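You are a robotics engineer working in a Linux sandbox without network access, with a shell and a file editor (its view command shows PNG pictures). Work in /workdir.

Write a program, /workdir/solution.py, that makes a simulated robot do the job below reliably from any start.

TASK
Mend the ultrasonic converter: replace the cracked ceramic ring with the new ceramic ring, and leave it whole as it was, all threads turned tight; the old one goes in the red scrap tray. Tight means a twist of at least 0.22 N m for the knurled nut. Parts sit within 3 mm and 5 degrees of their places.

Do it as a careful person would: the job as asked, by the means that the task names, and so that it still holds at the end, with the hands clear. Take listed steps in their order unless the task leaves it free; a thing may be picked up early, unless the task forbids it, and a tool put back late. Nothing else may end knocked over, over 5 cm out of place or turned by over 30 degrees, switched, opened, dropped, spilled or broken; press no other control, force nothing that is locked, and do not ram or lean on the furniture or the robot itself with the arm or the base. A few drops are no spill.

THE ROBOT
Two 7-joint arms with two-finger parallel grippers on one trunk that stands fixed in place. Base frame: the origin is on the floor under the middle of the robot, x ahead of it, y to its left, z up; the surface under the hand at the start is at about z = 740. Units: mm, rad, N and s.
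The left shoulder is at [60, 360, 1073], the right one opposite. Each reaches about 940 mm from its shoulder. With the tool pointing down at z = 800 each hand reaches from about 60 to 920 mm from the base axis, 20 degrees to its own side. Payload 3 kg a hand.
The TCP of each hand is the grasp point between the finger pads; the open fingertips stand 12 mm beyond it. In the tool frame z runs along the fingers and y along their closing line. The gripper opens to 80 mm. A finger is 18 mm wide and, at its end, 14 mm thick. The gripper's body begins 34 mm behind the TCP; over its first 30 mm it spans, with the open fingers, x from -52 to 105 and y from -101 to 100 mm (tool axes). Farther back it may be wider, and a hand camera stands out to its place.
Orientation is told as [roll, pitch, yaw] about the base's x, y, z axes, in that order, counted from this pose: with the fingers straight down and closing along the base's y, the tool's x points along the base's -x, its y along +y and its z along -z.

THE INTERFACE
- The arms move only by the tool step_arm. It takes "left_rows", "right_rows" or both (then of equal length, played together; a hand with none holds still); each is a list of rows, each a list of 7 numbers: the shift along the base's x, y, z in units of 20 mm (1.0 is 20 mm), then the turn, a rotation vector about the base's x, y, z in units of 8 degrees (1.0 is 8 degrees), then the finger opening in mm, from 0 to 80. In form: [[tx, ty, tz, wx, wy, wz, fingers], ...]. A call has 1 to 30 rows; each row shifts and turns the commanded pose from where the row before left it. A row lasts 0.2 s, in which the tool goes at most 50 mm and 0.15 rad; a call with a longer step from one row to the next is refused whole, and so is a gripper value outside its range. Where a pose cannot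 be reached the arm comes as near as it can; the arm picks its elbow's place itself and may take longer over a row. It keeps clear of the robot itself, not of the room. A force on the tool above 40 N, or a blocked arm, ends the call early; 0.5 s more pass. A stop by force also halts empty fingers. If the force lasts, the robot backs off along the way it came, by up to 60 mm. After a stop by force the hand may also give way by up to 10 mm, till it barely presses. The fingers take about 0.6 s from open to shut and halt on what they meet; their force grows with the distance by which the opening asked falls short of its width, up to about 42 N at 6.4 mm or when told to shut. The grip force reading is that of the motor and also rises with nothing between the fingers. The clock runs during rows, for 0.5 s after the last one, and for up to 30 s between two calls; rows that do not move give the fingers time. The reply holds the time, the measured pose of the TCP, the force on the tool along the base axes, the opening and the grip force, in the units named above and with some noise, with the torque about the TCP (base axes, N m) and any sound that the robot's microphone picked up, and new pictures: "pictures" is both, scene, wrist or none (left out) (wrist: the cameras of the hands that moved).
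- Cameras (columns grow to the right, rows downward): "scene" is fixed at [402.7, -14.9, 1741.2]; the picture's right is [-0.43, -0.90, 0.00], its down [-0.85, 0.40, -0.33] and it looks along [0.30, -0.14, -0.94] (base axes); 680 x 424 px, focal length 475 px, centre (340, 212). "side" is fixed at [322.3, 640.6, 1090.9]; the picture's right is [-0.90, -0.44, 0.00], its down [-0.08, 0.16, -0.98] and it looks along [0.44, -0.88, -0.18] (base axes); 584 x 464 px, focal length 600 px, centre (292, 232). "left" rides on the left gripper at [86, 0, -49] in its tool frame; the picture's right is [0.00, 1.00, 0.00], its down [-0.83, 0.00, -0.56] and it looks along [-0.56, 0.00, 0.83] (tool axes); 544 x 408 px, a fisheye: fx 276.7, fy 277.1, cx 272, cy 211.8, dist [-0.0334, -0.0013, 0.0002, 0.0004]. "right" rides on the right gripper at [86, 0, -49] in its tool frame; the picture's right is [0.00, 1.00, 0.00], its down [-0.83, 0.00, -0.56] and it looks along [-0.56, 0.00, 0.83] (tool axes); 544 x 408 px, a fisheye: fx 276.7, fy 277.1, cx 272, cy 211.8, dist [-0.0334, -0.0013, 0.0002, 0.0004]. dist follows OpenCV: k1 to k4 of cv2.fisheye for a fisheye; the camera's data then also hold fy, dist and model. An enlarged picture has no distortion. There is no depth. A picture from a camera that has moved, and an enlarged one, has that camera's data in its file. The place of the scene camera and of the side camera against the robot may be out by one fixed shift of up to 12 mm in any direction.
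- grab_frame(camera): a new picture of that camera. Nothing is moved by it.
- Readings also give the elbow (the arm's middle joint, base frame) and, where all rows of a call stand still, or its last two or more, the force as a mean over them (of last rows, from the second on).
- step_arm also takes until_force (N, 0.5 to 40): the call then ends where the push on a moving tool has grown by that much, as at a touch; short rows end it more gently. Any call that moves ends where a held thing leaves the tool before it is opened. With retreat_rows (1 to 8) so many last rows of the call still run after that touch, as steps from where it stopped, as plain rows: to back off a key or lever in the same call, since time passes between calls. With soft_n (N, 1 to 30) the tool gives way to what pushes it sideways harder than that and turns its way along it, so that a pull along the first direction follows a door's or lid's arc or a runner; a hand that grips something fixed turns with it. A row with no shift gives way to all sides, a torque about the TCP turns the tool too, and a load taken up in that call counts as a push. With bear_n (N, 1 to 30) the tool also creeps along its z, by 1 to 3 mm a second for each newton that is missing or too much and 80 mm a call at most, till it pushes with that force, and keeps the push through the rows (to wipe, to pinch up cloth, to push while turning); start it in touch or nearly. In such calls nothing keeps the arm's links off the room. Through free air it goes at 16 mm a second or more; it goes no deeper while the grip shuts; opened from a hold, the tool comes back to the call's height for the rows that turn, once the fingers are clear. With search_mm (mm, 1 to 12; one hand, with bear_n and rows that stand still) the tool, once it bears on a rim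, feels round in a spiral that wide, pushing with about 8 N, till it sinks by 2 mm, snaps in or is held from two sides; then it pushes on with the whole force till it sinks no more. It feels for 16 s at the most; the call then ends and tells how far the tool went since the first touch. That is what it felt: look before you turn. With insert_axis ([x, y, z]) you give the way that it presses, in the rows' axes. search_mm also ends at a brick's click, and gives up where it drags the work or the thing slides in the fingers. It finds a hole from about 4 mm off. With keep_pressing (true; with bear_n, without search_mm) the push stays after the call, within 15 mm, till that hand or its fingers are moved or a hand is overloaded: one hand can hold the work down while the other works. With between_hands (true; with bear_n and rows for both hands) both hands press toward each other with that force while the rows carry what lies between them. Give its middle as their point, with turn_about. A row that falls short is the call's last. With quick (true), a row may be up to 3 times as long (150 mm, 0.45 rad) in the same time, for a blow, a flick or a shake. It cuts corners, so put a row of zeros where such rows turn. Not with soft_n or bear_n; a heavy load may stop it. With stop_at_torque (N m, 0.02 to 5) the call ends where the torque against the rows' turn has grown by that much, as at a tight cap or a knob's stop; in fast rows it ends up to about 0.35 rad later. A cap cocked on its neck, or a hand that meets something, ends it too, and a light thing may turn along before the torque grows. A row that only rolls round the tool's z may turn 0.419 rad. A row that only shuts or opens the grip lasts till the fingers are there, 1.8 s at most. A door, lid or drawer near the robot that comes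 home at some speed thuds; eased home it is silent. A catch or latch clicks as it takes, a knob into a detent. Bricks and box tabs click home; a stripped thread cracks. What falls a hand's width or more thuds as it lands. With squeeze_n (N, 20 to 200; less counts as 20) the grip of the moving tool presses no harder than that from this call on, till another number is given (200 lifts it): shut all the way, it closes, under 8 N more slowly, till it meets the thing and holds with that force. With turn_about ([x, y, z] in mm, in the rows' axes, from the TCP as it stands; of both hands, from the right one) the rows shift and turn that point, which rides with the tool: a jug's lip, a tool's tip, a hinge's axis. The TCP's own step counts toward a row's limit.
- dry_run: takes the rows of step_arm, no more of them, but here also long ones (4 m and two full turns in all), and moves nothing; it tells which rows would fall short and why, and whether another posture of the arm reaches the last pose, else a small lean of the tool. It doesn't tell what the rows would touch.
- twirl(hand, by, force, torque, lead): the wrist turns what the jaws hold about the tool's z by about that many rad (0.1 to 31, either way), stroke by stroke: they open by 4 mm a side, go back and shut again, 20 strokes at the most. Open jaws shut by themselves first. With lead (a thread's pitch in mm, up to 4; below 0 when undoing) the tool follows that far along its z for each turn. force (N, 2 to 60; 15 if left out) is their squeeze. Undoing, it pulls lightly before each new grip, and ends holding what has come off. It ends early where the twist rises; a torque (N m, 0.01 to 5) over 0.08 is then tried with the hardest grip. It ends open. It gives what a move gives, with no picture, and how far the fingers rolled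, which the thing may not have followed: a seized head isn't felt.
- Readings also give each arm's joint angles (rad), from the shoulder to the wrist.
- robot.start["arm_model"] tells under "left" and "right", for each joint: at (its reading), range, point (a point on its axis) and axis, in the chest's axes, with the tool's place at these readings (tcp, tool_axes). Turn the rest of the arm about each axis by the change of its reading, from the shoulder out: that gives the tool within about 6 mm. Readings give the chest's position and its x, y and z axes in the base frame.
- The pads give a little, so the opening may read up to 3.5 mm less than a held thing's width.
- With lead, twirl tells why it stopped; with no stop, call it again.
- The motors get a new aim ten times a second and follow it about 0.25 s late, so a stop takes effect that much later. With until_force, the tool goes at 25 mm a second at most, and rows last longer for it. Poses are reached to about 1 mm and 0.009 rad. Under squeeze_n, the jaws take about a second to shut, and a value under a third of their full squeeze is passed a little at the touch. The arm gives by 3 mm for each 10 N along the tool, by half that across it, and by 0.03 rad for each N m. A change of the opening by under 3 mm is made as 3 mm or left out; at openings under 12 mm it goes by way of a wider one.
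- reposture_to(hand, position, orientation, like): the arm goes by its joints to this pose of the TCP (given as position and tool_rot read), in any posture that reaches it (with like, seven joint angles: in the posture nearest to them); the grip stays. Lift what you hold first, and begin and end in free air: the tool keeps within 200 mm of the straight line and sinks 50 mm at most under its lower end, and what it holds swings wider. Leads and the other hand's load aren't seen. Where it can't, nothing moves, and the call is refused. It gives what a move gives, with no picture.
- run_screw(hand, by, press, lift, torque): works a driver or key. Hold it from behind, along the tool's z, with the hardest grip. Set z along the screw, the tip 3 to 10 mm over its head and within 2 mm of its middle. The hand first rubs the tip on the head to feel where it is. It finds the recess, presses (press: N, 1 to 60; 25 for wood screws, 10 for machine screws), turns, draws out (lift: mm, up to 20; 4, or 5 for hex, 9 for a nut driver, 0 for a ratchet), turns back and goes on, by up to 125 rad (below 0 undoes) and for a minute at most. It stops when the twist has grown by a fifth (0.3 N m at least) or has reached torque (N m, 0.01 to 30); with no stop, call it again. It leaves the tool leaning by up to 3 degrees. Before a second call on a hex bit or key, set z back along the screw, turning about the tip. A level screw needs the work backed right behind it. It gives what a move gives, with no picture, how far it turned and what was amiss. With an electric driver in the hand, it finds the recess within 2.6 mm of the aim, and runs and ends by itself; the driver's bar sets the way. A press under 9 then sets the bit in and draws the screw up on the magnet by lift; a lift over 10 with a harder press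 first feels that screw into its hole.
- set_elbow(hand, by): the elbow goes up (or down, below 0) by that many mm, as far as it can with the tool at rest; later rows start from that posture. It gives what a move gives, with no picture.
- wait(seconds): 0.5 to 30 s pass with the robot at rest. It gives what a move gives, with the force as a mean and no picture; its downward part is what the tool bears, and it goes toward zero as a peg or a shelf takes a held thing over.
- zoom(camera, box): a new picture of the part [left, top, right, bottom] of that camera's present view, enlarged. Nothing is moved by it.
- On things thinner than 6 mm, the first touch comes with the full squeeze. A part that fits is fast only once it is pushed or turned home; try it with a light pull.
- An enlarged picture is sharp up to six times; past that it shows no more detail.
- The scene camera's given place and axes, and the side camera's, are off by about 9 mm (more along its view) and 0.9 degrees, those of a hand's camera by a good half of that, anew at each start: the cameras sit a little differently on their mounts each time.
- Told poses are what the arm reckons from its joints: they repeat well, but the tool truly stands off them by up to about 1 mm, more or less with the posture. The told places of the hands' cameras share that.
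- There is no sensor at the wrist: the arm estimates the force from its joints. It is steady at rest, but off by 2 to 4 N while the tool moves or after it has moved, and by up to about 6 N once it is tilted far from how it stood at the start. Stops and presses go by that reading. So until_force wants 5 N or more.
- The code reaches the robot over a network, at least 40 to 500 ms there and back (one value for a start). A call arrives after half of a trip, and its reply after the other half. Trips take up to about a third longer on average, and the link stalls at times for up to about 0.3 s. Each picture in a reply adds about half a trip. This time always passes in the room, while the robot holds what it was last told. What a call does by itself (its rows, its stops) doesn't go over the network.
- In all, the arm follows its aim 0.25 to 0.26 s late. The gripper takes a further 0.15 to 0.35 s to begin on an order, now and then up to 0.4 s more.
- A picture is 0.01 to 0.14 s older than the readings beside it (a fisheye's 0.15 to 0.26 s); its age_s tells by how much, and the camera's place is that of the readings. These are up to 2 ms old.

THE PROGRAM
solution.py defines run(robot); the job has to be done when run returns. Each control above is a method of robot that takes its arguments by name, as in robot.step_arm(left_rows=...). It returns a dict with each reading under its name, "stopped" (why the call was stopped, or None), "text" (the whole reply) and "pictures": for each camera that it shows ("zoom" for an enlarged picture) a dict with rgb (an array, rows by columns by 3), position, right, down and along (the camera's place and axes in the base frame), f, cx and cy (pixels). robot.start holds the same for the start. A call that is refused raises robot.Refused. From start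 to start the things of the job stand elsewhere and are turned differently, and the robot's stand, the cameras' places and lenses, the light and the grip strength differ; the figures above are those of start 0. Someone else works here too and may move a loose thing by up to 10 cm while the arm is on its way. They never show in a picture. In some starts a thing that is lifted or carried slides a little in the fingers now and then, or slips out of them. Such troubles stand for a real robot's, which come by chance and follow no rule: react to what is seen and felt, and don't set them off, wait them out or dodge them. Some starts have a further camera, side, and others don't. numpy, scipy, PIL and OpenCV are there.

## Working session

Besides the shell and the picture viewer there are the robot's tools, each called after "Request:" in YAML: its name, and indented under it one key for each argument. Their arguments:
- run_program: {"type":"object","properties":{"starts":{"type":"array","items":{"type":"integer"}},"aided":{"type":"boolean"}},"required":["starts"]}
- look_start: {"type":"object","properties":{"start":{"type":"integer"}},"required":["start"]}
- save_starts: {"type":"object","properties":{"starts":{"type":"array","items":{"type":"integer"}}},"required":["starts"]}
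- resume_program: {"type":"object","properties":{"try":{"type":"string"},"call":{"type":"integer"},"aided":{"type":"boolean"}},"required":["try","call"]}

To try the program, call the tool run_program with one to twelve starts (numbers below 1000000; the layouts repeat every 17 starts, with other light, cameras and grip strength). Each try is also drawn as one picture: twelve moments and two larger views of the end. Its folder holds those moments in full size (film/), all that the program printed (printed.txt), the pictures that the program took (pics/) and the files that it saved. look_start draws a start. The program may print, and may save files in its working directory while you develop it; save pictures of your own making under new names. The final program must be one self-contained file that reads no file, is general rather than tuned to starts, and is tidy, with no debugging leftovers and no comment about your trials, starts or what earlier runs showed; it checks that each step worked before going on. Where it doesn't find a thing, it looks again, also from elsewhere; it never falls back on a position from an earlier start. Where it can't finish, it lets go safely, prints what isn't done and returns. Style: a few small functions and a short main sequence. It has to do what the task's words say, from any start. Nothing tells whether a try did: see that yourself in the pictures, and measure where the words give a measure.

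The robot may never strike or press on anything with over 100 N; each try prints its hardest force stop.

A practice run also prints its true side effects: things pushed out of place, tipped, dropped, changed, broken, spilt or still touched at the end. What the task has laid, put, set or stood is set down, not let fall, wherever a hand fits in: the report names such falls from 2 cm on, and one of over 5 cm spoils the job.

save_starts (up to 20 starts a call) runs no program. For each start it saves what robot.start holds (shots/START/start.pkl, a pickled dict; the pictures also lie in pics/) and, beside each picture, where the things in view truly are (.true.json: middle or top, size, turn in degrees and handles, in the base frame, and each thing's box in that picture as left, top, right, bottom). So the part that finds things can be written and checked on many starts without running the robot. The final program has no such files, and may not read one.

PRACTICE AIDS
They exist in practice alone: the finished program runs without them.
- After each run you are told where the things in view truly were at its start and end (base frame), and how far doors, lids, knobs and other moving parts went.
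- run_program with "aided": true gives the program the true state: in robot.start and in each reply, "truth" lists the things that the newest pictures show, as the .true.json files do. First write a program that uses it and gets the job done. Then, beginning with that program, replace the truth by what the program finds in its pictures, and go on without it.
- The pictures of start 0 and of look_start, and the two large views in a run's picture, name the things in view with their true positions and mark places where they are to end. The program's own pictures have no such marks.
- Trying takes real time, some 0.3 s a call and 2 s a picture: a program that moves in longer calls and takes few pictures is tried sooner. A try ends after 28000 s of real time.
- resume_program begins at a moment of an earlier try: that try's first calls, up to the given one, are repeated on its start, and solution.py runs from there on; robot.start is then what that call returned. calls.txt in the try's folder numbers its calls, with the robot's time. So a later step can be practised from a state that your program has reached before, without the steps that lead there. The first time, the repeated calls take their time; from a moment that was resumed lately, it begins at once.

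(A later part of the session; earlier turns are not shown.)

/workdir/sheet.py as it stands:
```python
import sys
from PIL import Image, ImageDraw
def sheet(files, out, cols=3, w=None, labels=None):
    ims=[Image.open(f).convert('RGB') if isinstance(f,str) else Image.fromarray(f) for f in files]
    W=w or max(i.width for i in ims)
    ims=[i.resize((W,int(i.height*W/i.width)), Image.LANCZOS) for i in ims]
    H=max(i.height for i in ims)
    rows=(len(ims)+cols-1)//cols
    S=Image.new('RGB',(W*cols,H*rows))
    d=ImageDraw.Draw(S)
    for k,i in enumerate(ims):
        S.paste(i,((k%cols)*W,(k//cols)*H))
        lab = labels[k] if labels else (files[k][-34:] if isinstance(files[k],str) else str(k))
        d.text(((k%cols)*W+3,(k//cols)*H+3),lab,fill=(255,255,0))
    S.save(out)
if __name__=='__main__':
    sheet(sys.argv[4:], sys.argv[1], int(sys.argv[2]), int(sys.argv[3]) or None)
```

```bash
cd /workdir && cat build.sh dev_tail.py summ.py load.py; ls runs | tail -30
```

```text
#!/bin/bash
cd /workdir
if [ "$1" = final ]; then cat src/*.py > solution.py; else cat src/*.py dev_tail.py > solution.py; fi
python3 -m py_compile solution.py && wc -l solution.py


# ======================================================================== development only
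import builtins, traceback, time as _time
_LOG = open('log.txt', 'w')
_NPIC = [0]
def log(*a): builtins.print(*a, file=_LOG, flush=True)
def print(*a): log('##', *a); builtins.print(*a)
def _r(v, n=1):
    if isinstance(v, Part): return v.name
    if isinstance(v, Arm): return v.side
    if isinstance(v, Grasp): return 'Grasp(%s %s %s %s)' % (v.arm.side, _r(v.foot), _r(v.tcp), _r(np.degrees(v.turn)))
    if isinstance(v, (dict, Room, Job)): return '.'
    if isinstance(v, (tuple, list)): return '(' + ', '.join(str(_r(x, n)) for x in v[:8]) + ')'
    if isinstance(v, np.ndarray): return np.round(v.astype(float), n).tolist() if v.size < 9 else '[..]'
    if isinstance(v, (float, np.floating)): return round(float(v), 2)
    return v
class Spy:
    def __init__(s, robot): s.r = robot; s.start = robot.start; s.Refused = robot.Refused; s.n = 0; s.last = {}
    def __getattr__(s, name):
        def call(**kw):
            r = getattr(s.r, name)(**kw); s.n += 1
            side = 'left' if ('left_rows' in kw or kw.get('hand') == 'left' or kw.get('camera') == 'left') else 'right'
            opts = {k: v for k, v in kw.items() if k not in ('left_rows', 'right_rows', 'hand', 'camera') and v != 'none'}
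            rows = kw.get(side + '_rows')
            if name == 'zoom': log('      %4d zoom' % s.n)
            else: log('      %4d t=%.0f %s %s %s %s p=%s r=%s F=%s w=%s/%s %s %s %s' % (s.n, r['t'], side[0], name[:5], '%dx->%g' % (len(rows), rows[-1][6]) if rows else '', opts or '', _r(np.array(r[side + '_position']) - [0, 0, 740]), _r(np.degrees(r[side + '_tool_rot'])), r[side + '_wrist_force'], r[side + '_gripper_width'], r[side + '_finger_force'], (r['stopped'] or '')[:110], r.get('fingers rolled', ''), [l for l in r['text'].split('\n') if 'sound' in l or 'heard' in l or 'search' in l or 'rolled' in l] or ''))
            if name == 'zoom':
                ts = ['%s %g,%g z%g y%g%s' % (t['name'].replace('ceramic ', '').split()[-1 if 'crack' not in t['name'] else 0], *t['centre'][:2], t['foot_top_z'][0] - 740, t['yaw'], ' TILT %g' % t['tilt'] if t['tilt'] else '') for t in r.get('truth') or [] if 'centre' in t and t['name'] != 'leaflet']
                if ts: log('           true', ' | '.join(ts))
            return r
        return call
_DEPTH = [0]
def _traced(f, name):
    def g(*a, **k):
        shown = [_r(x) for x in a if not isinstance(x, (Job, dict, Room))]
        if name[0].isupper(): log('  ' * 0 + '>' * (_DEPTH[0] + 1), name[1:], *shown)
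        _DEPTH[0] += 1; t0 = _time.process_time()
        try: out = f(*a, **k)
        finally: _DEPTH[0] -= 1
        if out is not None or not name[0].isupper(): log('=' * (_DEPTH[0] + 1), name.lstrip('J'), *([] if name[0].isupper() else shown[:2]), '->', _r(out, 3 if 'mount' in name else 1), '' if name[0].isupper() else '%.1fs' % (_time.process_time() - t0))
        return out
    g.__name__ = f.__name__
    return g
for _n, _f in list(vars(Job).items()):
    if callable(_f) and not _n.startswith('_') and _n not in ('hover', 'viewpoints', 'nearest_arm', 'attempt', 'free_hands'):
        setattr(Job, _n, _traced(_f, 'J' + _n))
for _n in ('fit_foot', 'fit_mount', 'spot_parts', 'spot_tray', 'spot_cover', 'tab_angle', 'is_cracked', 'plan_grasp'):
    globals()[_n] = _traced(globals()[_n], _n)
_run = run
def run(robot):
    try: _run(Spy(robot))
    except Exception:
        log(traceback.format_exc()); builtins.print('CRASH', traceback.format_exc()[-300:])
import sys,re,glob
for d in sys.argv[1:]:
    L=open(d+'/log.txt').read().split('\n')
    print('==',d,len(L))
    for i,l in enumerate(L):
        if l.startswith('##') or 'Traceback' in l or 'Error' in l or 'search_mm' in l:
            top=[x for x in L[:i] if x.startswith('> ')]
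            n=[x.split()[0] for x in L[:i] if re.match(r'\s+\d+ ',x)]
            print('  line',i,'call',n[-1] if n else '',top[-1][:30] if top else '','|',l[:170].strip())
import pickle, json, glob, time
for f in sorted(glob.glob('src/*.py')):
    exec(compile(open(f).read(), f, 'exec'))
from sheet import sheet
MOUNTS=pickle.load(open('mounts.pkl','rb'))
def start_of(n): return pickle.load(open(f'shots/{n}/start.pkl','rb'))
def mk(pic, mount, hue):
    return remounted(dict(pic, position=np.subtract(pic['position'],[0,0,740]), table_hue=hue), mount)
def room_image(cam, room):
    im=np.exp(colours(cam,room.grid))-8
    im=im.clip(0,255).astype(np.uint8)
    for d,c in ((room.edge,(255,255,0)),(room.bare,(255,0,255)),(room.low,(0,255,255)),(room.tall,(255,255,255))):
        m=d<0; im[m&~ndimage.binary_erosion(m)]=c
    return im[::-1,::-1].copy()
013_start2
013_start3
013_start5
013_start6
013_start7
013_start8
013_start9
014_start0
015_start0
016_start0
017_start0
018_start0
019_start13
020_start13
021_start0
021_start4
022_start0
022_start4
023_start1
023_start10
023_start11
023_start12
023_start13
023_start16
023_start2
023_start3
023_start4
023_start6
023_start7
023_start8
```

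```bash
cd /workdir && python3 summ.py runs/023_start*
```

```text
== runs/023_start1 397
  line 168 call 102 > put_aside cover | ## Setback: the cover slipped from the fingers
  line 195 call 118 > put_aside cover | ## Setback: the cover slipped from the fingers
  line 245 call 150 > put_aside cover | ## Setback: the cover is nowhere to be seen
  line 294 call 181 > put_aside cover | ## Setback: the cover is nowhere to be seen
  line 343 call 212 > put_aside cover | ## Setback: the cover is nowhere to be seen
  line 392 call 243 > put_aside cover | ## Setback: the cover is nowhere to be seen
  line 393 call 243 > put_aside cover | ## Not done: the job got no further than "put aside cover".
== runs/023_start10 860
  line 333 call 201 > put_aside upper ring | ## Setback: the electrode came up with the upper ring
  line 571 call 330 > install electrode | ## Setback: the electrode is no longer where it was
  line 620 call 353 > install electrode | ## Setback: the right hand fell short
  line 676 call 382 > install electrode | ## Setback: the electrode sits askew in the fingers
  line 732 call 411 > install electrode | ## Setback: the electrode sits askew in the fingers
  line 788 call 440 > install electrode | ## Setback: the electrode sits askew in the fingers
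  line 844 call 469 > install electrode | ## Setback: the electrode sits askew in the fingers
  line 845 call 469 > install electrode | ## Not done: the job got no further than "install electrode".
== runs/023_start11 904
  line 799 call 450 > install cover | ## Setback: the right hand fell short
  line 818 call 461 > install cover | ## Setback: the right hand fell short
  line 838 call 473 > install cover | ## Setback: the right hand fell short
  line 857 call 484 > install cover | ## Setback: the right hand fell short
  line 877 call 496 > install cover | ## Setback: the right hand fell short
  line 897 call 508 > install cover | ## Setback: the right hand fell short
  line 898 call 508 > install cover | ## Not done: the job got no further than "install cover".
== runs/023_start12 807
  line 511 call 287 > install electrode | ## Setback: the electrode sits askew in the fingers
  line 567 call 316 > install electrode | ## Setback: the electrode sits askew in the fingers
  line 623 call 345 > install electrode | ## Setback: the electrode sits askew in the fingers
  line 679 call 374 > install electrode | ## Setback: the electrode sits askew in the fingers
  line 735 call 403 > install electrode | ## Setback: the electrode sits askew in the fingers
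  line 791 call 432 > install electrode | ## Setback: the electrode sits askew in the fingers
  line 792 call 432 > install electrode | ## Not done: the job got no further than "install electrode".
== runs/023_start13 799
  line 503 call 284 > install electrode | ## Setback: the electrode sits askew in the fingers
  line 559 call 313 > install electrode | ## Setback: the electrode sits askew in the fingers
  line 615 call 342 > install electrode | ## Setback: the electrode sits askew in the fingers
  line 671 call 371 > install electrode | ## Setback: the electrode sits askew in the fingers
  line 727 call 400 > install electrode | ## Setback: the electrode sits askew in the fingers
  line 783 call 429 > install electrode | ## Setback: the electrode sits askew in the fingers
  line 784 call 429 > install electrode | ## Not done: the job got no further than "install electrode".
== runs/023_start16 920
  line 295 call 176 > put_aside upper ring | ## Setback: the electrode came up with the upper ring
  line 784 call 439 > install cover | ## Setback: the cover is no longer where it was
  line 836 call 468 > install cover | ## Setback: the right hand fell short
  line 854 call 478 > install cover | ## Setback: the right hand fell short
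  line 873 call 489 > install cover | ## Setback: the right hand fell short
  line 893 call 501 > install cover | ## Setback: the right hand fell short
  line 913 call 513 > install cover | ## Setback: the right hand fell short
  line 914 call 513 > install cover | ## Not done: the job got no further than "install cover".
== runs/023_start2 1003
  line 117 call 71 > find_spare | ## Setback: the new ring is no longer where it was
  line 373 call 227 > put_aside upper ring | ## Setback: the electrode came up with the upper ring
  line 901 call 517 > install cover | ## Setback: the right hand fell short
  line 920 call 528 > install cover | ## Setback: the right hand fell short
  line 939 call 539 > install cover | ## Setback: the right hand fell short
  line 958 call 550 > install cover | ## Setback: the right hand fell short
  line 977 call 561 > install cover | ## Setback: the right hand fell short
  line 996 call 572 > install cover | ## Setback: the right hand fell short
  line 997 call 572 > install cover | ## Not done: the job got no further than "install cover".
== runs/023_start3 911
  line 806 call 452 > install cover | ## Setback: the right hand fell short
  line 825 call 463 > install cover | ## Setback: the right hand fell short
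  line 845 call 475 > install cover | ## Setback: the right hand fell short
  line 865 call 487 > install cover | ## Setback: the right hand fell short
  line 885 call 499 > install cover | ## Setback: the right hand fell short
  line 904 call 510 > install cover | ## Setback: the right hand fell short
  line 905 call 510 > install cover | ## Not done: the job got no further than "install cover".
== runs/023_start4 1009
  line 544 call 310 > install electrode | ## Setback: the electrode slipped from the fingers
  line 637 call 360 > install electrode | ## Setback: the electrode did not sit right
  line 904 call 504 > install cover | ## Setback: the right hand fell short
  line 924 call 516 > install cover | ## Setback: the right hand fell short
  line 943 call 527 > install cover | ## Setback: the right hand fell short
  line 962 call 538 > install cover | ## Setback: the right hand fell short
  line 982 call 550 > install cover | ## Setback: the right hand fell short
  line 1002 call 562 > install cover | ## Setback: the right hand fell short
  line 1003 call 562 > install cover | ## Not done: the job got no further than "install cover".
== runs/023_start6 935
  line 829 call 466 > install cover | ## Setback: the right hand fell short
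  line 849 call 478 > install cover | ## Setback: the right hand fell short
  line 869 call 490 > install cover | ## Setback: the right hand fell short
  line 888 call 501 > install cover | ## Setback: the right hand fell short
  line 908 call 513 > install cover | ## Setback: the right hand fell short
  line 928 call 525 > install cover | ## Setback: the right hand fell short
  line 929 call 525 > install cover | ## Not done: the job got no further than "install cover".
== runs/023_start7 852
  line 275 call 164 > put_aside back block | ## Setback: the back block slipped from the fingers
  line 556 call 313 > install electrode | ## Setback: the electrode sits askew in the fingers
  line 612 call 342 > install electrode | ## Setback: the electrode sits askew in the fingers
  line 668 call 371 > install electrode | ## Setback: the electrode sits askew in the fingers
  line 724 call 400 > install electrode | ## Setback: the electrode sits askew in the fingers
  line 780 call 429 > install electrode | ## Setback: the electrode sits askew in the fingers
  line 836 call 458 > install electrode | ## Setback: the electrode sits askew in the fingers
  line 837 call 458 > install electrode | ## Not done: the job got no further than "install electrode".
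== runs/023_start8 1041
  line 587 call 336 > install electrode | ## Setback: the electrode did not sit right
  line 627 call 357 > install electrode | ## Setback: the electrode did not sit right
  line 776 call 431 > install nut | ## Setback: the nut is no longer where it was
  line 935 call 520 > install cover | ## Setback: the right hand fell short
  line 955 call 532 > install cover | ## Setback: the right hand fell short
  line 975 call 544 > install cover | ## Setback: the right hand fell short
  line 995 call 556 > install cover | ## Setback: the right hand fell short
  line 1015 call 568 > install cover | ## Setback: the right hand fell short
  line 1034 call 579 > install cover | ## Setback: the right hand fell short
  line 1035 call 579 > install cover | ## Not done: the job got no further than "install cover".
```

```bash
cd /workdir && sed -n 455,570p runs/023_start12/log.txt | cut -c1-260
```

```text
       258 t=626 r step_ 4x->0  p=[770.1, -60.8, 166.4] r=[0.2, -0.2, -0.1] F=[-0.9, 1.2, -1.2] w=36.6/41.4   
       259 t=630 r step_ 12x->0 {'until_force': 8} p=[769.7, -60.8, 110.6] r=[0.2, -0.2, -0.2] F=[0.2, 2.0, -1.7] w=36.3/42.1   
       260 t=631 r step_ 5x->0 {'until_force': 5} p=[770.5, -60.5, 106.2] r=[-0.3, 0.0, -0.2] F=[0.8, 0.3, -0.1] w=36.3/41.6 stopped in row 5 (right hand): the force on the tool changed by as much as was asked; the commanded pose now l  
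       261 t=633 r step_ 4x->0 {'until_force': 7} p=[770.5, -60.4, 106.2] r=[-0.3, 0.0, -0.2] F=[0.7, 0.3, -0.4] w=36.3/42.0 stopped in row 4 (right hand): the force on the tool changed by as much as was asked; the commanded pose now l  
       262 t=634 r step_ 1x->48  p=[770.5, -60.4, 106.2] r=[-0.3, 0.0, -0.2] F=[0.7, 0.6, -0.2] w=48.5/0.1   
       263 t=636 r step_ 6x->48  p=[770.6, -60.5, 190.8] r=[-0.2, 0.0, -0.2] F=[1.2, 0.1, -1.6] w=48.5/0.1   
>> on_stud new ring
       264 t=637 r step_ 1x->48  p=[769.4, -59.9, 190.4] r=[0.1, -0.1, 0.2] F=[0.8, 0.5, -0.9] w=48.5/0.1   
       265 t=638 r step_ 1x->48 {'pictures': 'wrist'} p=[769.5, -60.2, 190.5] r=[0.0, 0.0, 0.2] F=[0.6, 0.9, -1.3] w=48.5/0.1   
       266 zoom
           true ring 771,-60 z88 y-68 | electrode 628,-370 z0 y179 | ring 820,-369 z0 y-89 | block 610,-280 z0 y-90 | nut 620,-130 z0 y86 | cover 640,71 z0 y-90 | cracked 710,-249 z4 y-89 | tray 710,-250 z0 y-90
=== fit_foot ((8, (19, 7.5))) [769.8, -60.1] -> (0.61, [770.8, -59.9, 88.0]) 0.5s
== on_stud -> (., [770.8, -59.9, 88.0]) 
> install electrode
>> on_stud electrode
       267 t=640 r step_ 1x->48  p=[769.5, -60.2, 190.5] r=[0.0, 0.0, 0.2] F=[0.6, 1.0, -1.2] w=48.5/0.1   
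       268 t=641 r step_ 1x->48 {'pictures': 'wrist'} p=[769.5, -60.2, 190.5] r=[0.0, 0.0, 0.2] F=[0.6, 1.0, -1.3] w=48.5/0.0   
       269 zoom
           true ring 771,-60 z88 y-68 | electrode 628,-370 z0 y179 | ring 820,-369 z0 y-89 | block 610,-280 z0 y-90 | nut 620,-130 z0 y86 | cover 640,71 z0 y-90 | cracked 710,-249 z4 y-89 | tray 710,-250 z0 y-90
=== fit_foot ((2, (19, 7.5))) [769.8, -60.1] -> (0.61, [770.8, -59.9, 94.0]) 0.4s
== on_stud -> (., None) 
>> bring_near electrode
>>> locate electrode
       270 t=645 r step_ 11x->48  p=[629.5, -370.9, 220.2] r=[0.1, -0.1, 0.2] F=[-1.7, 1.7, 0.0] w=48.5/0.0   
       271 t=646 r step_ 1x->48 {'pictures': 'wrist'} p=[629.5, -370.6, 220.3] r=[0.0, 0.0, 0.2] F=[-1.7, 1.1, 0.1] w=48.5/0.1   
==== spot_parts electrode -> ([628.9, -370.5]) 0.2s
       272 t=648 r step_ 1x->48 {'pictures': 'wrist'} p=[629.5, -370.6, 220.3] r=[0.0, 0.0, 0.2] F=[-1.7, 1.1, 0.1] w=48.5/0.0   
       273 zoom
           true ring 771,-60 z88 y-68 | electrode 628,-370 z0 y179 | ring 820,-369 z0 y-89 | block 610,-280 z0 y-90 | nut 620,-130 z0 y86 | cover 640,71 z0 y-90 | cracked 710,-249 z4 y-89 | tray 710,-250 z0 y-90
==== fit_foot ((2, (19, 7.5))) [628.9, -370.5] -> (0.91, [630.4, -370.1, 0.0]) 0.1s
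==== tab_angle [630.4, -370.1, 0.0] -> 3.1 0.1s
=== locate -> ([630.4, -370.1, 0.0], 3.1, .) 
=== plan_grasp (right, left) electrode -> Grasp(right [630.4, -370.1, 0.0] [606.7, -369.2, 17.0] [0.0, 0.0, -2.2]) 0.0s
== bring_near -> Grasp(right [630.4, -370.1, 0.0] [606.7, -369.2, 17.0] [0.0, 0.0, -2.2]) 
>> pick electrode Grasp(right [630.4, -370.1, 0.0] [606.7, -369.2, 17.0] [0.0, 0.0, -2.2])
       274 t=650 r step_ 2x->48  p=[606.4, -369.2, 190.3] r=[0.0, 0.0, -0.3] F=[0.4, 0.7, -0.2] w=48.5/0.2   
       275 t=651 r step_ 1x->28  p=[606.5, -369.3, 190.5] r=[0.0, 0.0, -2.2] F=[0.7, 0.2, -0.7] w=28.4/0.0   
       276 t=658 r step_ 28x->28 {'until_force': 8} p=[607.0, -369.4, 53.8] r=[0.0, 0.0, -2.2] F=[-0.2, 1.2, -0.4] w=28.4/0.2   
       277 t=658 r step_ 1x->28 {'pictures': 'wrist'} p=[606.9, -369.4, 53.6] r=[0.0, 0.0, -2.2] F=[-0.2, 1.2, -0.5] w=28.4/0.0   
       278 zoom
           true ring 771,-60 z88 y-68 | electrode 628,-370 z0 y179 | ring 820,-369 z0 y-89 | block 610,-280 z0 y-90 | nut 620,-130 z0 y86 | cover 640,71 z0 y-90 | cracked 710,-249 z4 y-89 | tray 710,-250 z0 y-90
=== fit_foot ((2, (19, 7.5))) [630.4, -370.1] -> (0.85, [630.9, -370.3, 0.0]) 0.1s
=== tab_angle [630.9, -370.3, 0.0] -> 3.12 0.1s
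>>> reach_for electrode Grasp(right [630.9, -370.3, 0.0] [607.2, -369.8, 17.0] [0.0, 0.0, -1.3])
       279 t=660 r step_ 1x->28  p=[607.9, -369.7, 52.5] r=[0.0, 0.0, -1.3] F=[0.3, 0.4, -0.9] w=28.4/0.1   
       280 t=661 r step_ 2x->28 {'until_force': 8} p=[607.1, -369.6, 43.8] r=[0.0, 0.0, -1.3] F=[0.2, 1.0, 0.4] w=28.4/0.0   
       281 t=663 r step_ 4x->28 {'until_force': 8} p=[606.8, -369.2, 27.9] r=[0.0, 0.0, -1.3] F=[-1.3, 0.4, -0.1] w=28.4/0.0   
       282 t=665 r step_ 5x->28 {'until_force': 5} p=[606.8, -370.1, 17.5] r=[0.0, 0.0, -1.3] F=[-0.9, 0.4, -0.3] w=28.4/0.0   
       283 t=666 r step_ 1x->0  p=[606.7, -370.1, 17.5] r=[0.0, 0.0, -1.3] F=[-1.0, 0.4, -0.3] w=11.2/41.7   
       284 t=667 r step_ 2x->0  p=[606.8, -370.1, 32.7] r=[0.0, 0.0, -1.3] F=[-0.9, 0.3, -1.2] w=11.2/42.0   
>> put_on electrode
       285 t=669 r step_ 5x->0  p=[606.6, -370.2, 169.7] r=[0.0, 0.1, -1.3] F=[-0.7, -0.3, -1.7] w=11.2/42.1   
>>> measure_hold electrode
       286 t=670 r step_ 1x->0 {'pictures': 'wrist'} p=[606.7, -370.2, 169.6] r=[0.0, 0.0, -1.3] F=[-0.6, -0.1, -1.2] w=11.2/42.4   
       287 zoom
           true ring 771,-60 z88 y-68 | electrode 628,-370 z152 y178 | ring 820,-369 z0 y-89 | block 610,-280 z0 y-90 | nut 620,-130 z0 y86 | cover 640,71 z0 y-90 | cracked 710,-249 z4 y-89 | tray 710,-250 z0 y-90
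==== fit_foot ((2, (19, 7.5))) [630.9, -370.8] -> (0.25, [623.2, -370.3, 151.1]) 0.2s
## Setback: the electrode sits askew in the fingers
> free_place right electrode [630.9, -370.8]
       288 t=672 r step_ 5x->0  p=[575.3, -371.5, 317.2] r=[0.1, 0.0, 0.3] F=[-0.6, 0.3, 0.0] w=11.2/42.4   
       289 t=674 r step_ 1x->0 {'pictures': 'wrist'} p=[574.9, -371.0, 317.5] r=[0.1, -0.1, 0.3] F=[-0.7, 0.1, -0.2] w=11.2/41.9   
= free_place -> [630.9, -370.8] 
> set_down right [630.9, -370.8]
       290 t=676 r step_ 5x->0  p=[607.3, -371.1, 169.8] r=[0.1, -0.1, 0.3] F=[0.2, 0.7, -1.6] w=11.2/42.6   
       291 t=682 r step_ 30x->0 {'until_force': 8} p=[606.5, -370.9, 22.3] r=[0.1, 0.1, 0.3] F=[-0.2, 1.5, -1.7] w=11.2/42.3   
       292 t=684 r step_ 4x->0 {'until_force': 5} p=[607.7, -371.5, 17.3] r=[0.1, -0.1, 0.0] F=[-0.1, 1.4, -0.9] w=11.2/41.9 stopped in row 4 (right hand): the force on the tool changed by as much as was asked; the commanded pose now l  
       293 t=686 r step_ 3x->0 {'until_force': 7} p=[607.1, -371.2, 17.6] r=[0.1, 0.0, 0.0] F=[-0.6, 1.7, -0.6] w=11.2/42.4 stopped in row 3 (right hand): the force on the tool changed by as much as was asked; the commanded pose now l  
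       294 t=687 r step_ 1x->22  p=[607.2, -371.2, 17.6] r=[0.1, 0.0, 0.0] F=[-0.6, 1.7, -0.4] w=22.1/0.0   
       295 t=689 r step_ 6x->22  p=[606.4, -371.1, 189.5] r=[0.1, 0.0, 0.0] F=[-0.2, -0.1, -1.0] w=22.1/0.1   
> install electrode
>> on_stud electrode
       296 t=692 r step_ 11x->22  p=[770.1, -60.2, 191.8] r=[-0.1, 0.1, -0.1] F=[-0.3, 0.7, -2.3] w=22.1/0.0   
       297 t=693 r step_ 1x->22 {'pictures': 'wrist'} p=[769.7, -60.0, 191.3] r=[0.0, 0.1, -0.1] F=[0.7, 0.6, -2.0] w=22.1/0.0   
       298 zoom
           true ring 771,-60 z88 y-68 | electrode 629,-371 z0 y180 | ring 820,-369 z0 y-89 | block 610,-280 z0 y-90 | nut 620,-130 z0 y86 | cover 640,71 z0 y-90 | cracked 710,-249 z4 y-89 | tray 710,-250 z0 y-90
=== fit_foot ((2, (19, 7.5))) [769.8, -60.1] -> (0.6, [770.3, -60.0, 94.0]) 0.4s
== on_stud -> (., None) 
>> bring_near electrode
>>> locate electrode
       299 t=697 r step_ 11x->22  p=[630.9, -371.3, 220.9] r=[0.1, 0.0, -0.1] F=[0.7, 0.8, -1.9] w=22.1/0.0   
       300 t=698 r step_ 1x->22 {'pictures': 'wrist'} p=[631.1, -371.1, 221.1] r=[0.0, 0.1, -0.1] F=[-0.2, 0.5, -1.4] w=22.1/0.1   
==== spot_parts electrode -> ([629.6, -371.1]) 0.2s
       301 t=699 r step_ 1x->22 {'pictures': 'wrist'} p=[631.1, -371.1, 221.1] r=[0.0, 0.1, -0.1] F=[-0.2, 0.5, -1.4] w=22.1/0.0   
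       302 zoom
           true ring 771,-60 z88 y-68 | electrode 629,-371 z0 y180 | ring 820,-369 z0 y-89 | block 610,-280 z0 y-90 | nut 620,-130 z0 y86 | cover 640,71 z0 y-90 | cracked 710,-249 z4 y-89 | tray 710,-250 z0 y-90
==== fit_foot ((2, (19, 7.5))) [629.6, -371.1] -> (0.91, [630.7, -370.9, 0.0]) 0.1s
==== tab_angle [630.7, -370.9, 0.0] -> 3.13 0.1s
=== locate -> ([630.7, -370.9, 0.0], 3.13, .) 
=== plan_grasp (right, left) electrode -> Grasp(right [630.7, -370.9, 0.0] [607.0, -370.6, 17.0] [0.0, 0.0, -0.7]) 0.0s
== bring_near -> Grasp(right [630.7, -370.9, 0.0] [607.0, -370.6, 17.0] [0.0, 0.0, -0.7]) 
>> pick electrode Grasp(right [630.7, -370.9, 0.0] [607.0, -370.6, 17.0] [0.0, 0.0, -0.7])
       303 t=701 r step_ 2x->22  p=[606.6, -370.3, 190.9] r=[0.0, 0.1, -0.1] F=[-0.6, 0.2, -0.4] w=22.1/0.0   
       304 t=703 r step_ 1x->28  p=[606.9, -370.4, 191.1] r=[0.0, 0.1, -0.6] F=[0.1, 0.1, -0.6] w=28.1/0.1   
       305 t=709 r step_ 28x->28 {'until_force': 8} p=[607.4, -370.5, 53.8] r=[0.0, 0.1, -0.6] F=[0.3, -0.8, -1.5] w=28.1/0.1   
       306 t=710 r step_ 1x->28 {'pictures': 'wrist'} p=[607.4, -370.5, 53.8] r=[0.0, 0.1, -0.6] F=[0.3, -0.9, -1.5] w=28.1/0.1   
       307 zoom
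           true ring 771,-60 z88 y-68 | electrode 629,-371 z0 y180 | ring 820,-369 z0 y-89 | block 610,-280 z0 y-90 | nut 620,-130 z0 y86 | cover 640,71 z0 y-90 | cracked 710,-249 z4 y-89 | tray 710,-250 z0 y-90
=== fit_foot ((2, (19, 7.5))) [630.7, -370.9] -> (0.86, [630.6, -370.9, 0.0]) 0.0s
=== tab_angle [630.6, -370.9, 0.0] -> 3.13 0.1s
>>> reach_for electrode Grasp(right [630.6, -370.9, 0.0] [606.9, -370.7, 17.0] [0.0, 0.0, -0.5])
       308 t=712 r step_ 1x->28  p=[607.4, -370.5, 53.8] r=[0.0, 0.1, -0.6] F=[0.3, -0.8, -1.5] w=28.1/0.1   
       309 t=713 r step_ 3x->28 {'until_force': 8} p=[606.6, -370.4, 42.6] r=[-0.1, -0.2, -0.6] F=[-0.4, -0.4, 0.4] w=28.1/0.1   
       310 t=714 r step_ 3x->28 {'until_force': 8} p=[606.9, -370.5, 27.1] r=[-0.2, -0.3, -0.6] F=[0.5, 0.2, -1.4] w=28.1/0.0   
       311 t=716 r step_ 5x->28 {'until_force': 5} p=[606.9, -370.5, 18.0] r=[0.0, 0.1, -0.1] F=[-1.0, -0.1, -1.6] w=28.1/0.1   
       312 t=718 r step_ 1x->0  p=[606.8, -370.4, 18.1] r=[0.0, 0.1, -0.1] F=[-1.1, -0.2, -1.4] w=11.2/41.6   
       313 t=719 r step_ 2x->0  p=[606.7, -370.5, 33.5] r=[0.0, 0.2, -0.6] F=[-0.7, -0.1, -1.6] w=11.2/42.3   
>> put_on electrode
       314 t=721 r step_ 5x->0  p=[606.3, -370.8, 170.7] r=[0.0, -0.1, -0.6] F=[-0.1, -1.1, -2.4] w=11.2/42.2   
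>>> measure_hold electrode
       315 t=722 r step_ 1x->0 {'pictures': 'wrist'} p=[606.5, -370.7, 170.5] r=[0.0, -0.1, -0.6] F=[-0.4, -0.8, -2.3] w=11.2/42.1   
       316 zoom
           true ring 771,-60 z88 y-68 | electrode 629,-371 z152 y178 TILT 1 | ring 820,-369 z0 y-89 | block 610,-280 z0 y-90 | nut 620,-130 z0 y86 | cover 640,71 z0 y-90 | cracked 710,-249 z4 y-89 | tray 710,-250 z0 y-90
==== fit_foot ((2, (19, 7.5))) [630.4, -371.0] -> (0.2, [623.1, -370.7, 151.5]) 0.2s
## Setback: the electrode sits askew in the fingers
> free_place right electrode [630.4, -371.0]
       317 t=724 r step_ 5x->0  p=[576.0, -371.0, 317.6] r=[0.1, 0.1, -0.1] F=[-0.2, 0.1, -1.8] w=11.2/41.8   
```

```bash
cd /workdir && sed -n 540,625p runs/023_start10/log.txt | cut -c1-260
```

```text
           true ring 771,-10 z88 y-143 | electrode 628,-321 z0 y-178 | ring 790,-341 z0 y-89 | block 610,-231 z0 y-90 | nut 610,178 z0 y-92 | cover 610,-22 z0 y-90 | cracked 708,-201 z4 y-92 | tray 710,-200 z0 y-90
=== fit_foot ((8, (19, 7.5))) [769.8, -11.4] -> (0.63, [770.4, -11.5, 88.0]) 0.4s
== on_stud -> (., [770.4, -11.5, 88.0]) 
> install electrode
>> on_stud electrode
       319 t=700 r step_ 1x->48  p=[769.2, -11.6, 190.7] r=[-0.1, 0.3, -0.3] F=[2.7, -0.2, 0.4] w=48.5/0.1   
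       320 t=700 r step_ 1x->48 {'pictures': 'wrist'} p=[769.2, -11.6, 190.7] r=[-0.1, 0.3, -0.3] F=[2.7, -0.3, 0.4] w=48.5/0.1   
       321 zoom
           true ring 771,-10 z88 y-143 | electrode 628,-321 z0 y-178 | ring 790,-341 z0 y-89 | block 610,-231 z0 y-90 | nut 610,178 z0 y-92 | cover 610,-22 z0 y-90 | cracked 708,-201 z4 y-92 | tray 710,-200 z0 y-90
=== fit_foot ((2, (19, 7.5))) [769.8, -11.4] -> (0.63, [770.4, -11.5, 94.0]) 0.4s
== on_stud -> (., None) 
>> bring_near electrode
>>> locate electrode
       322 t=704 r step_ 11x->48  p=[631.5, -321.4, 219.7] r=[0.2, 0.1, -0.1] F=[1.4, -0.6, 0.8] w=48.5/0.0   
       323 t=705 r step_ 1x->48 {'pictures': 'wrist'} p=[631.4, -321.2, 219.8] r=[0.0, 0.2, -0.2] F=[1.2, -1.1, 0.7] w=48.5/0.1   
==== spot_parts electrode -> ([629.6, -322.9]) 0.2s
       324 t=706 r step_ 1x->48 {'pictures': 'wrist'} p=[631.4, -321.2, 219.7] r=[0.0, 0.2, -0.2] F=[1.3, -1.1, 0.8] w=48.5/0.0   
       325 zoom
           true ring 771,-10 z88 y-143 | electrode 628,-321 z0 y-178 | ring 790,-341 z0 y-89 | block 610,-231 z0 y-90 | nut 610,178 z0 y-92 | cover 610,-22 z0 y-90 | cracked 708,-201 z4 y-92 | tray 710,-200 z0 y-90
==== fit_foot ((2, (19, 7.5))) [629.6, -322.9] -> (0.91, [630.5, -322.0, 0.0]) 0.1s
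==== tab_angle [630.5, -322.0, 0.0] -> 3.18 0.1s
=== locate -> ([630.5, -322.0, 0.0], 3.18, .) 
=== plan_grasp (right, left) electrode -> Grasp(right [630.5, -322.0, 0.0] [606.9, -322.9, 17.0] [0.0, 0.0, 2.2]) 0.0s
== bring_near -> Grasp(right [630.5, -322.0, 0.0] [606.9, -322.9, 17.0] [0.0, 0.0, 2.2]) 
>> pick electrode Grasp(right [630.5, -322.0, 0.0] [606.9, -322.9, 17.0] [0.0, 0.0, 2.2])
       326 t=708 r step_ 2x->48  p=[607.8, -322.9, 190.1] r=[0.0, 0.2, 0.1] F=[2.4, -1.0, 0.0] w=48.5/0.0   
       327 t=709 r step_ 1x->28  p=[607.3, -323.1, 190.3] r=[0.1, 0.1, 2.2] F=[1.9, -1.4, 0.3] w=28.5/0.1   
       328 t=715 r step_ 28x->28 {'until_force': 8} p=[607.3, -322.8, 53.6] r=[0.1, 0.2, 2.1] F=[2.5, 0.2, 0.7] w=28.5/0.0   
       329 t=716 r step_ 1x->28 {'pictures': 'wrist'} p=[607.3, -322.8, 53.8] r=[0.1, 0.1, 2.1] F=[2.6, 0.2, 0.6] w=28.5/0.0   
       330 zoom
           true ring 771,-10 z88 y-143 | electrode 570,-306 z0 y178 | ring 790,-341 z0 y-89 | block 610,-231 z0 y-90 | cover 610,-22 z0 y-90 | cracked 708,-201 z4 y-92 | tray 710,-200 z0 y-90
=== fit_foot ((2, (19, 7.5))) [630.5, -322.0] -> (0.01, [637.4, -315.7, 10.0]) 0.1s
## Setback: the electrode is no longer where it was
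       331 t=718 r step_ 9x->28  p=[606.5, -323.0, 191.0] r=[0.0, -0.1, 2.5] F=[1.2, -2.4, 1.2] w=28.5/0.1   
> install electrode
>> on_stud electrode
       332 t=722 r step_ 11x->28  p=[770.6, -12.2, 192.1] r=[0.1, -0.2, 0.3] F=[0.9, -1.5, -0.8] w=28.5/0.0   
       333 t=723 r step_ 1x->28 {'pictures': 'wrist'} p=[770.5, -12.1, 191.7] r=[0.1, -0.2, 0.3] F=[0.9, -1.4, -0.9] w=28.5/0.1   
       334 zoom
           true ring 771,-10 z88 y-143 | ring 790,-341 z0 y-89 | block 610,-231 z0 y-90 | nut 610,178 z0 y-92 | cover 610,-22 z0 y-90 | cracked 708,-201 z4 y-92 | tray 710,-200 z0 y-90
=== fit_foot ((2, (19, 7.5))) [769.8, -11.4] -> (0.63, [770.3, -11.3, 94.0]) 0.5s
== on_stud -> (., None) 
>> bring_near electrode
>>> locate electrode
       335 t=727 r step_ 11x->28  p=[630.5, -320.5, 220.3] r=[-0.2, -0.1, -0.2] F=[0.9, -0.8, -0.3] w=28.5/0.1   
       336 t=729 r step_ 1x->28 {'pictures': 'wrist'} p=[629.9, -321.1, 220.3] r=[-0.2, -0.2, -0.2] F=[0.7, -0.9, 0.1] w=28.5/0.0   
==== spot_parts electrode -> ([572.0, -307.9]) 0.2s
       337 t=730 r step_ 1x->28 {'pictures': 'wrist'} p=[629.8, -321.1, 220.4] r=[-0.2, -0.1, -0.2] F=[0.6, -0.9, 0.2] w=28.5/0.0   
       338 zoom
           true ring 771,-10 z88 y-143 | electrode 570,-306 z0 y178 | ring 790,-341 z0 y-89 | block 610,-231 z0 y-90 | nut 610,178 z0 y-92 | cover 610,-22 z0 y-90 | cracked 708,-201 z4 y-92 | tray 710,-200 z0 y-90
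==== fit_foot ((2, (19, 7.5))) [572.0, -307.9] -> (0.92, [572.0, -307.1, 0.0]) 0.1s
==== tab_angle [572.0, -307.1, 0.0] -> 3.09 0.1s
=== locate -> ([572.0, -307.1, 0.0], 3.09, .) 
=== plan_grasp (right, left) electrode -> Grasp(right [572.0, -307.1, 0.0] [548.3, -305.8, 17.0] [0.0, 0.0, -3.0]) 0.0s
== bring_near -> Grasp(right [572.0, -307.1, 0.0] [548.3, -305.8, 17.0] [0.0, 0.0, -3.0]) 
>> pick electrode Grasp(right [572.0, -307.1, 0.0] [548.3, -305.8, 17.0] [0.0, 0.0, -3.0])
       339 t=732 r step_ 3x->28  p=[547.2, -306.5, 190.1] r=[-0.2, -0.3, -0.2] F=[1.0, -1.2, -0.3] w=28.5/0.2   
       340 t=733 r step_ 1x->28  p=[548.8, -305.9, 190.3] r=[0.0, 0.1, -3.1] F=[0.8, -1.0, 0.0] w=28.5/0.0   
       341 t=739 r step_ 28x->28 {'until_force': 8} p=[548.5, -305.7, 53.7] r=[0.0, 0.0, -3.0] F=[1.2, -0.9, 0.8] w=28.5/0.1   
       342 t=740 r step_ 1x->28 {'pictures': 'wrist'} p=[548.4, -305.7, 53.5] r=[0.0, 0.1, -3.0] F=[1.3, -0.8, 0.9] w=28.5/0.0   
       343 zoom
           true ring 771,-10 z88 y-143 | electrode 570,-306 z0 y178 | ring 790,-341 z0 y-89 | block 610,-231 z0 y-90 | cover 610,-22 z0 y-90 | tray 710,-200 z0 y-90
=== fit_foot ((2, (19, 7.5))) [572.0, -307.1] -> (0.86, [571.8, -307.1, 0.0]) 0.1s
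=== tab_angle [571.8, -307.1, 0.0] -> 3.11 0.2s
>>> reach_for electrode Grasp(right [571.8, -307.1, 0.0] [548.1, -306.4, 17.0] [0.0, 0.0, -1.7])
       344 t=741 r step_ 1x->28  p=[548.9, -306.7, 53.4] r=[0.0, 0.1, -1.7] F=[1.0, -1.1, 2.0] w=28.5/0.0   
       345 t=742 r step_ 3x->28 {'until_force': 8} p=[548.0, -306.1, 42.6] r=[0.0, 0.1, -1.8] F=[2.1, -0.7, 1.2] w=28.5/0.1   
       346 t=744 r step_ 4x->28 {'until_force': 8} p=[548.5, -306.4, 27.2] r=[0.0, 0.1, -1.8] F=[1.8, -0.5, 1.6] w=28.5/0.1   
       347 t=745 r step_ 5x->28 {'until_force': 5} p=[548.5, -306.3, 16.7] r=[0.0, 0.1, -1.8] F=[0.6, -0.8, 1.8] w=28.5/0.0   
       348 t=746 r step_ 1x->0  p=[548.4, -306.3, 16.8] r=[0.0, 0.1, -1.8] F=[0.5, -0.8, 1.8] w=11.2/44.0   
       349 t=748 r step_ 2x->0  p=[547.8, -306.5, 32.2] r=[0.0, 0.1, -1.8] F=[1.3, 0.0, 0.6] w=11.2/44.2   
>> put_on electrode
       350 t=749 r step_ 5x->0  p=[547.4, -306.4, 169.2] r=[0.1, -0.2, -1.7] F=[1.4, -1.5, -0.6] w=11.2/44.3   
>>> measure_hold electrode
       351 t=750 r step_ 1x->0 {'pictures': 'wrist'} p=[547.5, -306.3, 169.0] r=[0.0, -0.2, -1.8] F=[1.3, -1.4, -0.5] w=11.2/44.3   
       352 zoom
           true ring 771,-10 z88 y-143 | electrode 569,-306 z152 y-180 TILT 1 | block 610,-231 z0 y-90 | nut 610,178 z0 y-92 | cover 610,-22 z0 y-90 | cracked 708,-201 z4 y-92 | tray 710,-200 z0 y-90
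==== fit_foot ((2, (19, 7.5))) [570.9, -307.0] -> (0.26, [562.6, -307.6, 152.3]) 0.2s
==== tab_angle [562.6, -307.6, 152.3] -> 6.2 0.1s
=== measure_hold -> -3.07 
       353 t=756 r step_ 23x->0  p=[788.7, -18.6, 169.1] r=[0.3, -0.1, 178.7] F=[1.3, -1.9, 0.4] w=11.2/43.8   
## Setback: the right hand fell short
> free_place right electrode [765.3, -17.4]
       354 t=761 r step_ 23x->0  p=[576.5, -16.3, 315.3] r=[-0.1, -0.2, 0.4] F=[1.5, -1.9, -0.1] w=11.2/43.7   
       355 t=762 r step_ 1x->0 {'pictures': 'wrist'} p=[576.5, -16.5, 316.2] r=[-0.1, -0.2, 0.0] F=[1.6, -1.4, 0.2] w=11.2/44.2   
= free_place -> [705.3, -347.4] 
```

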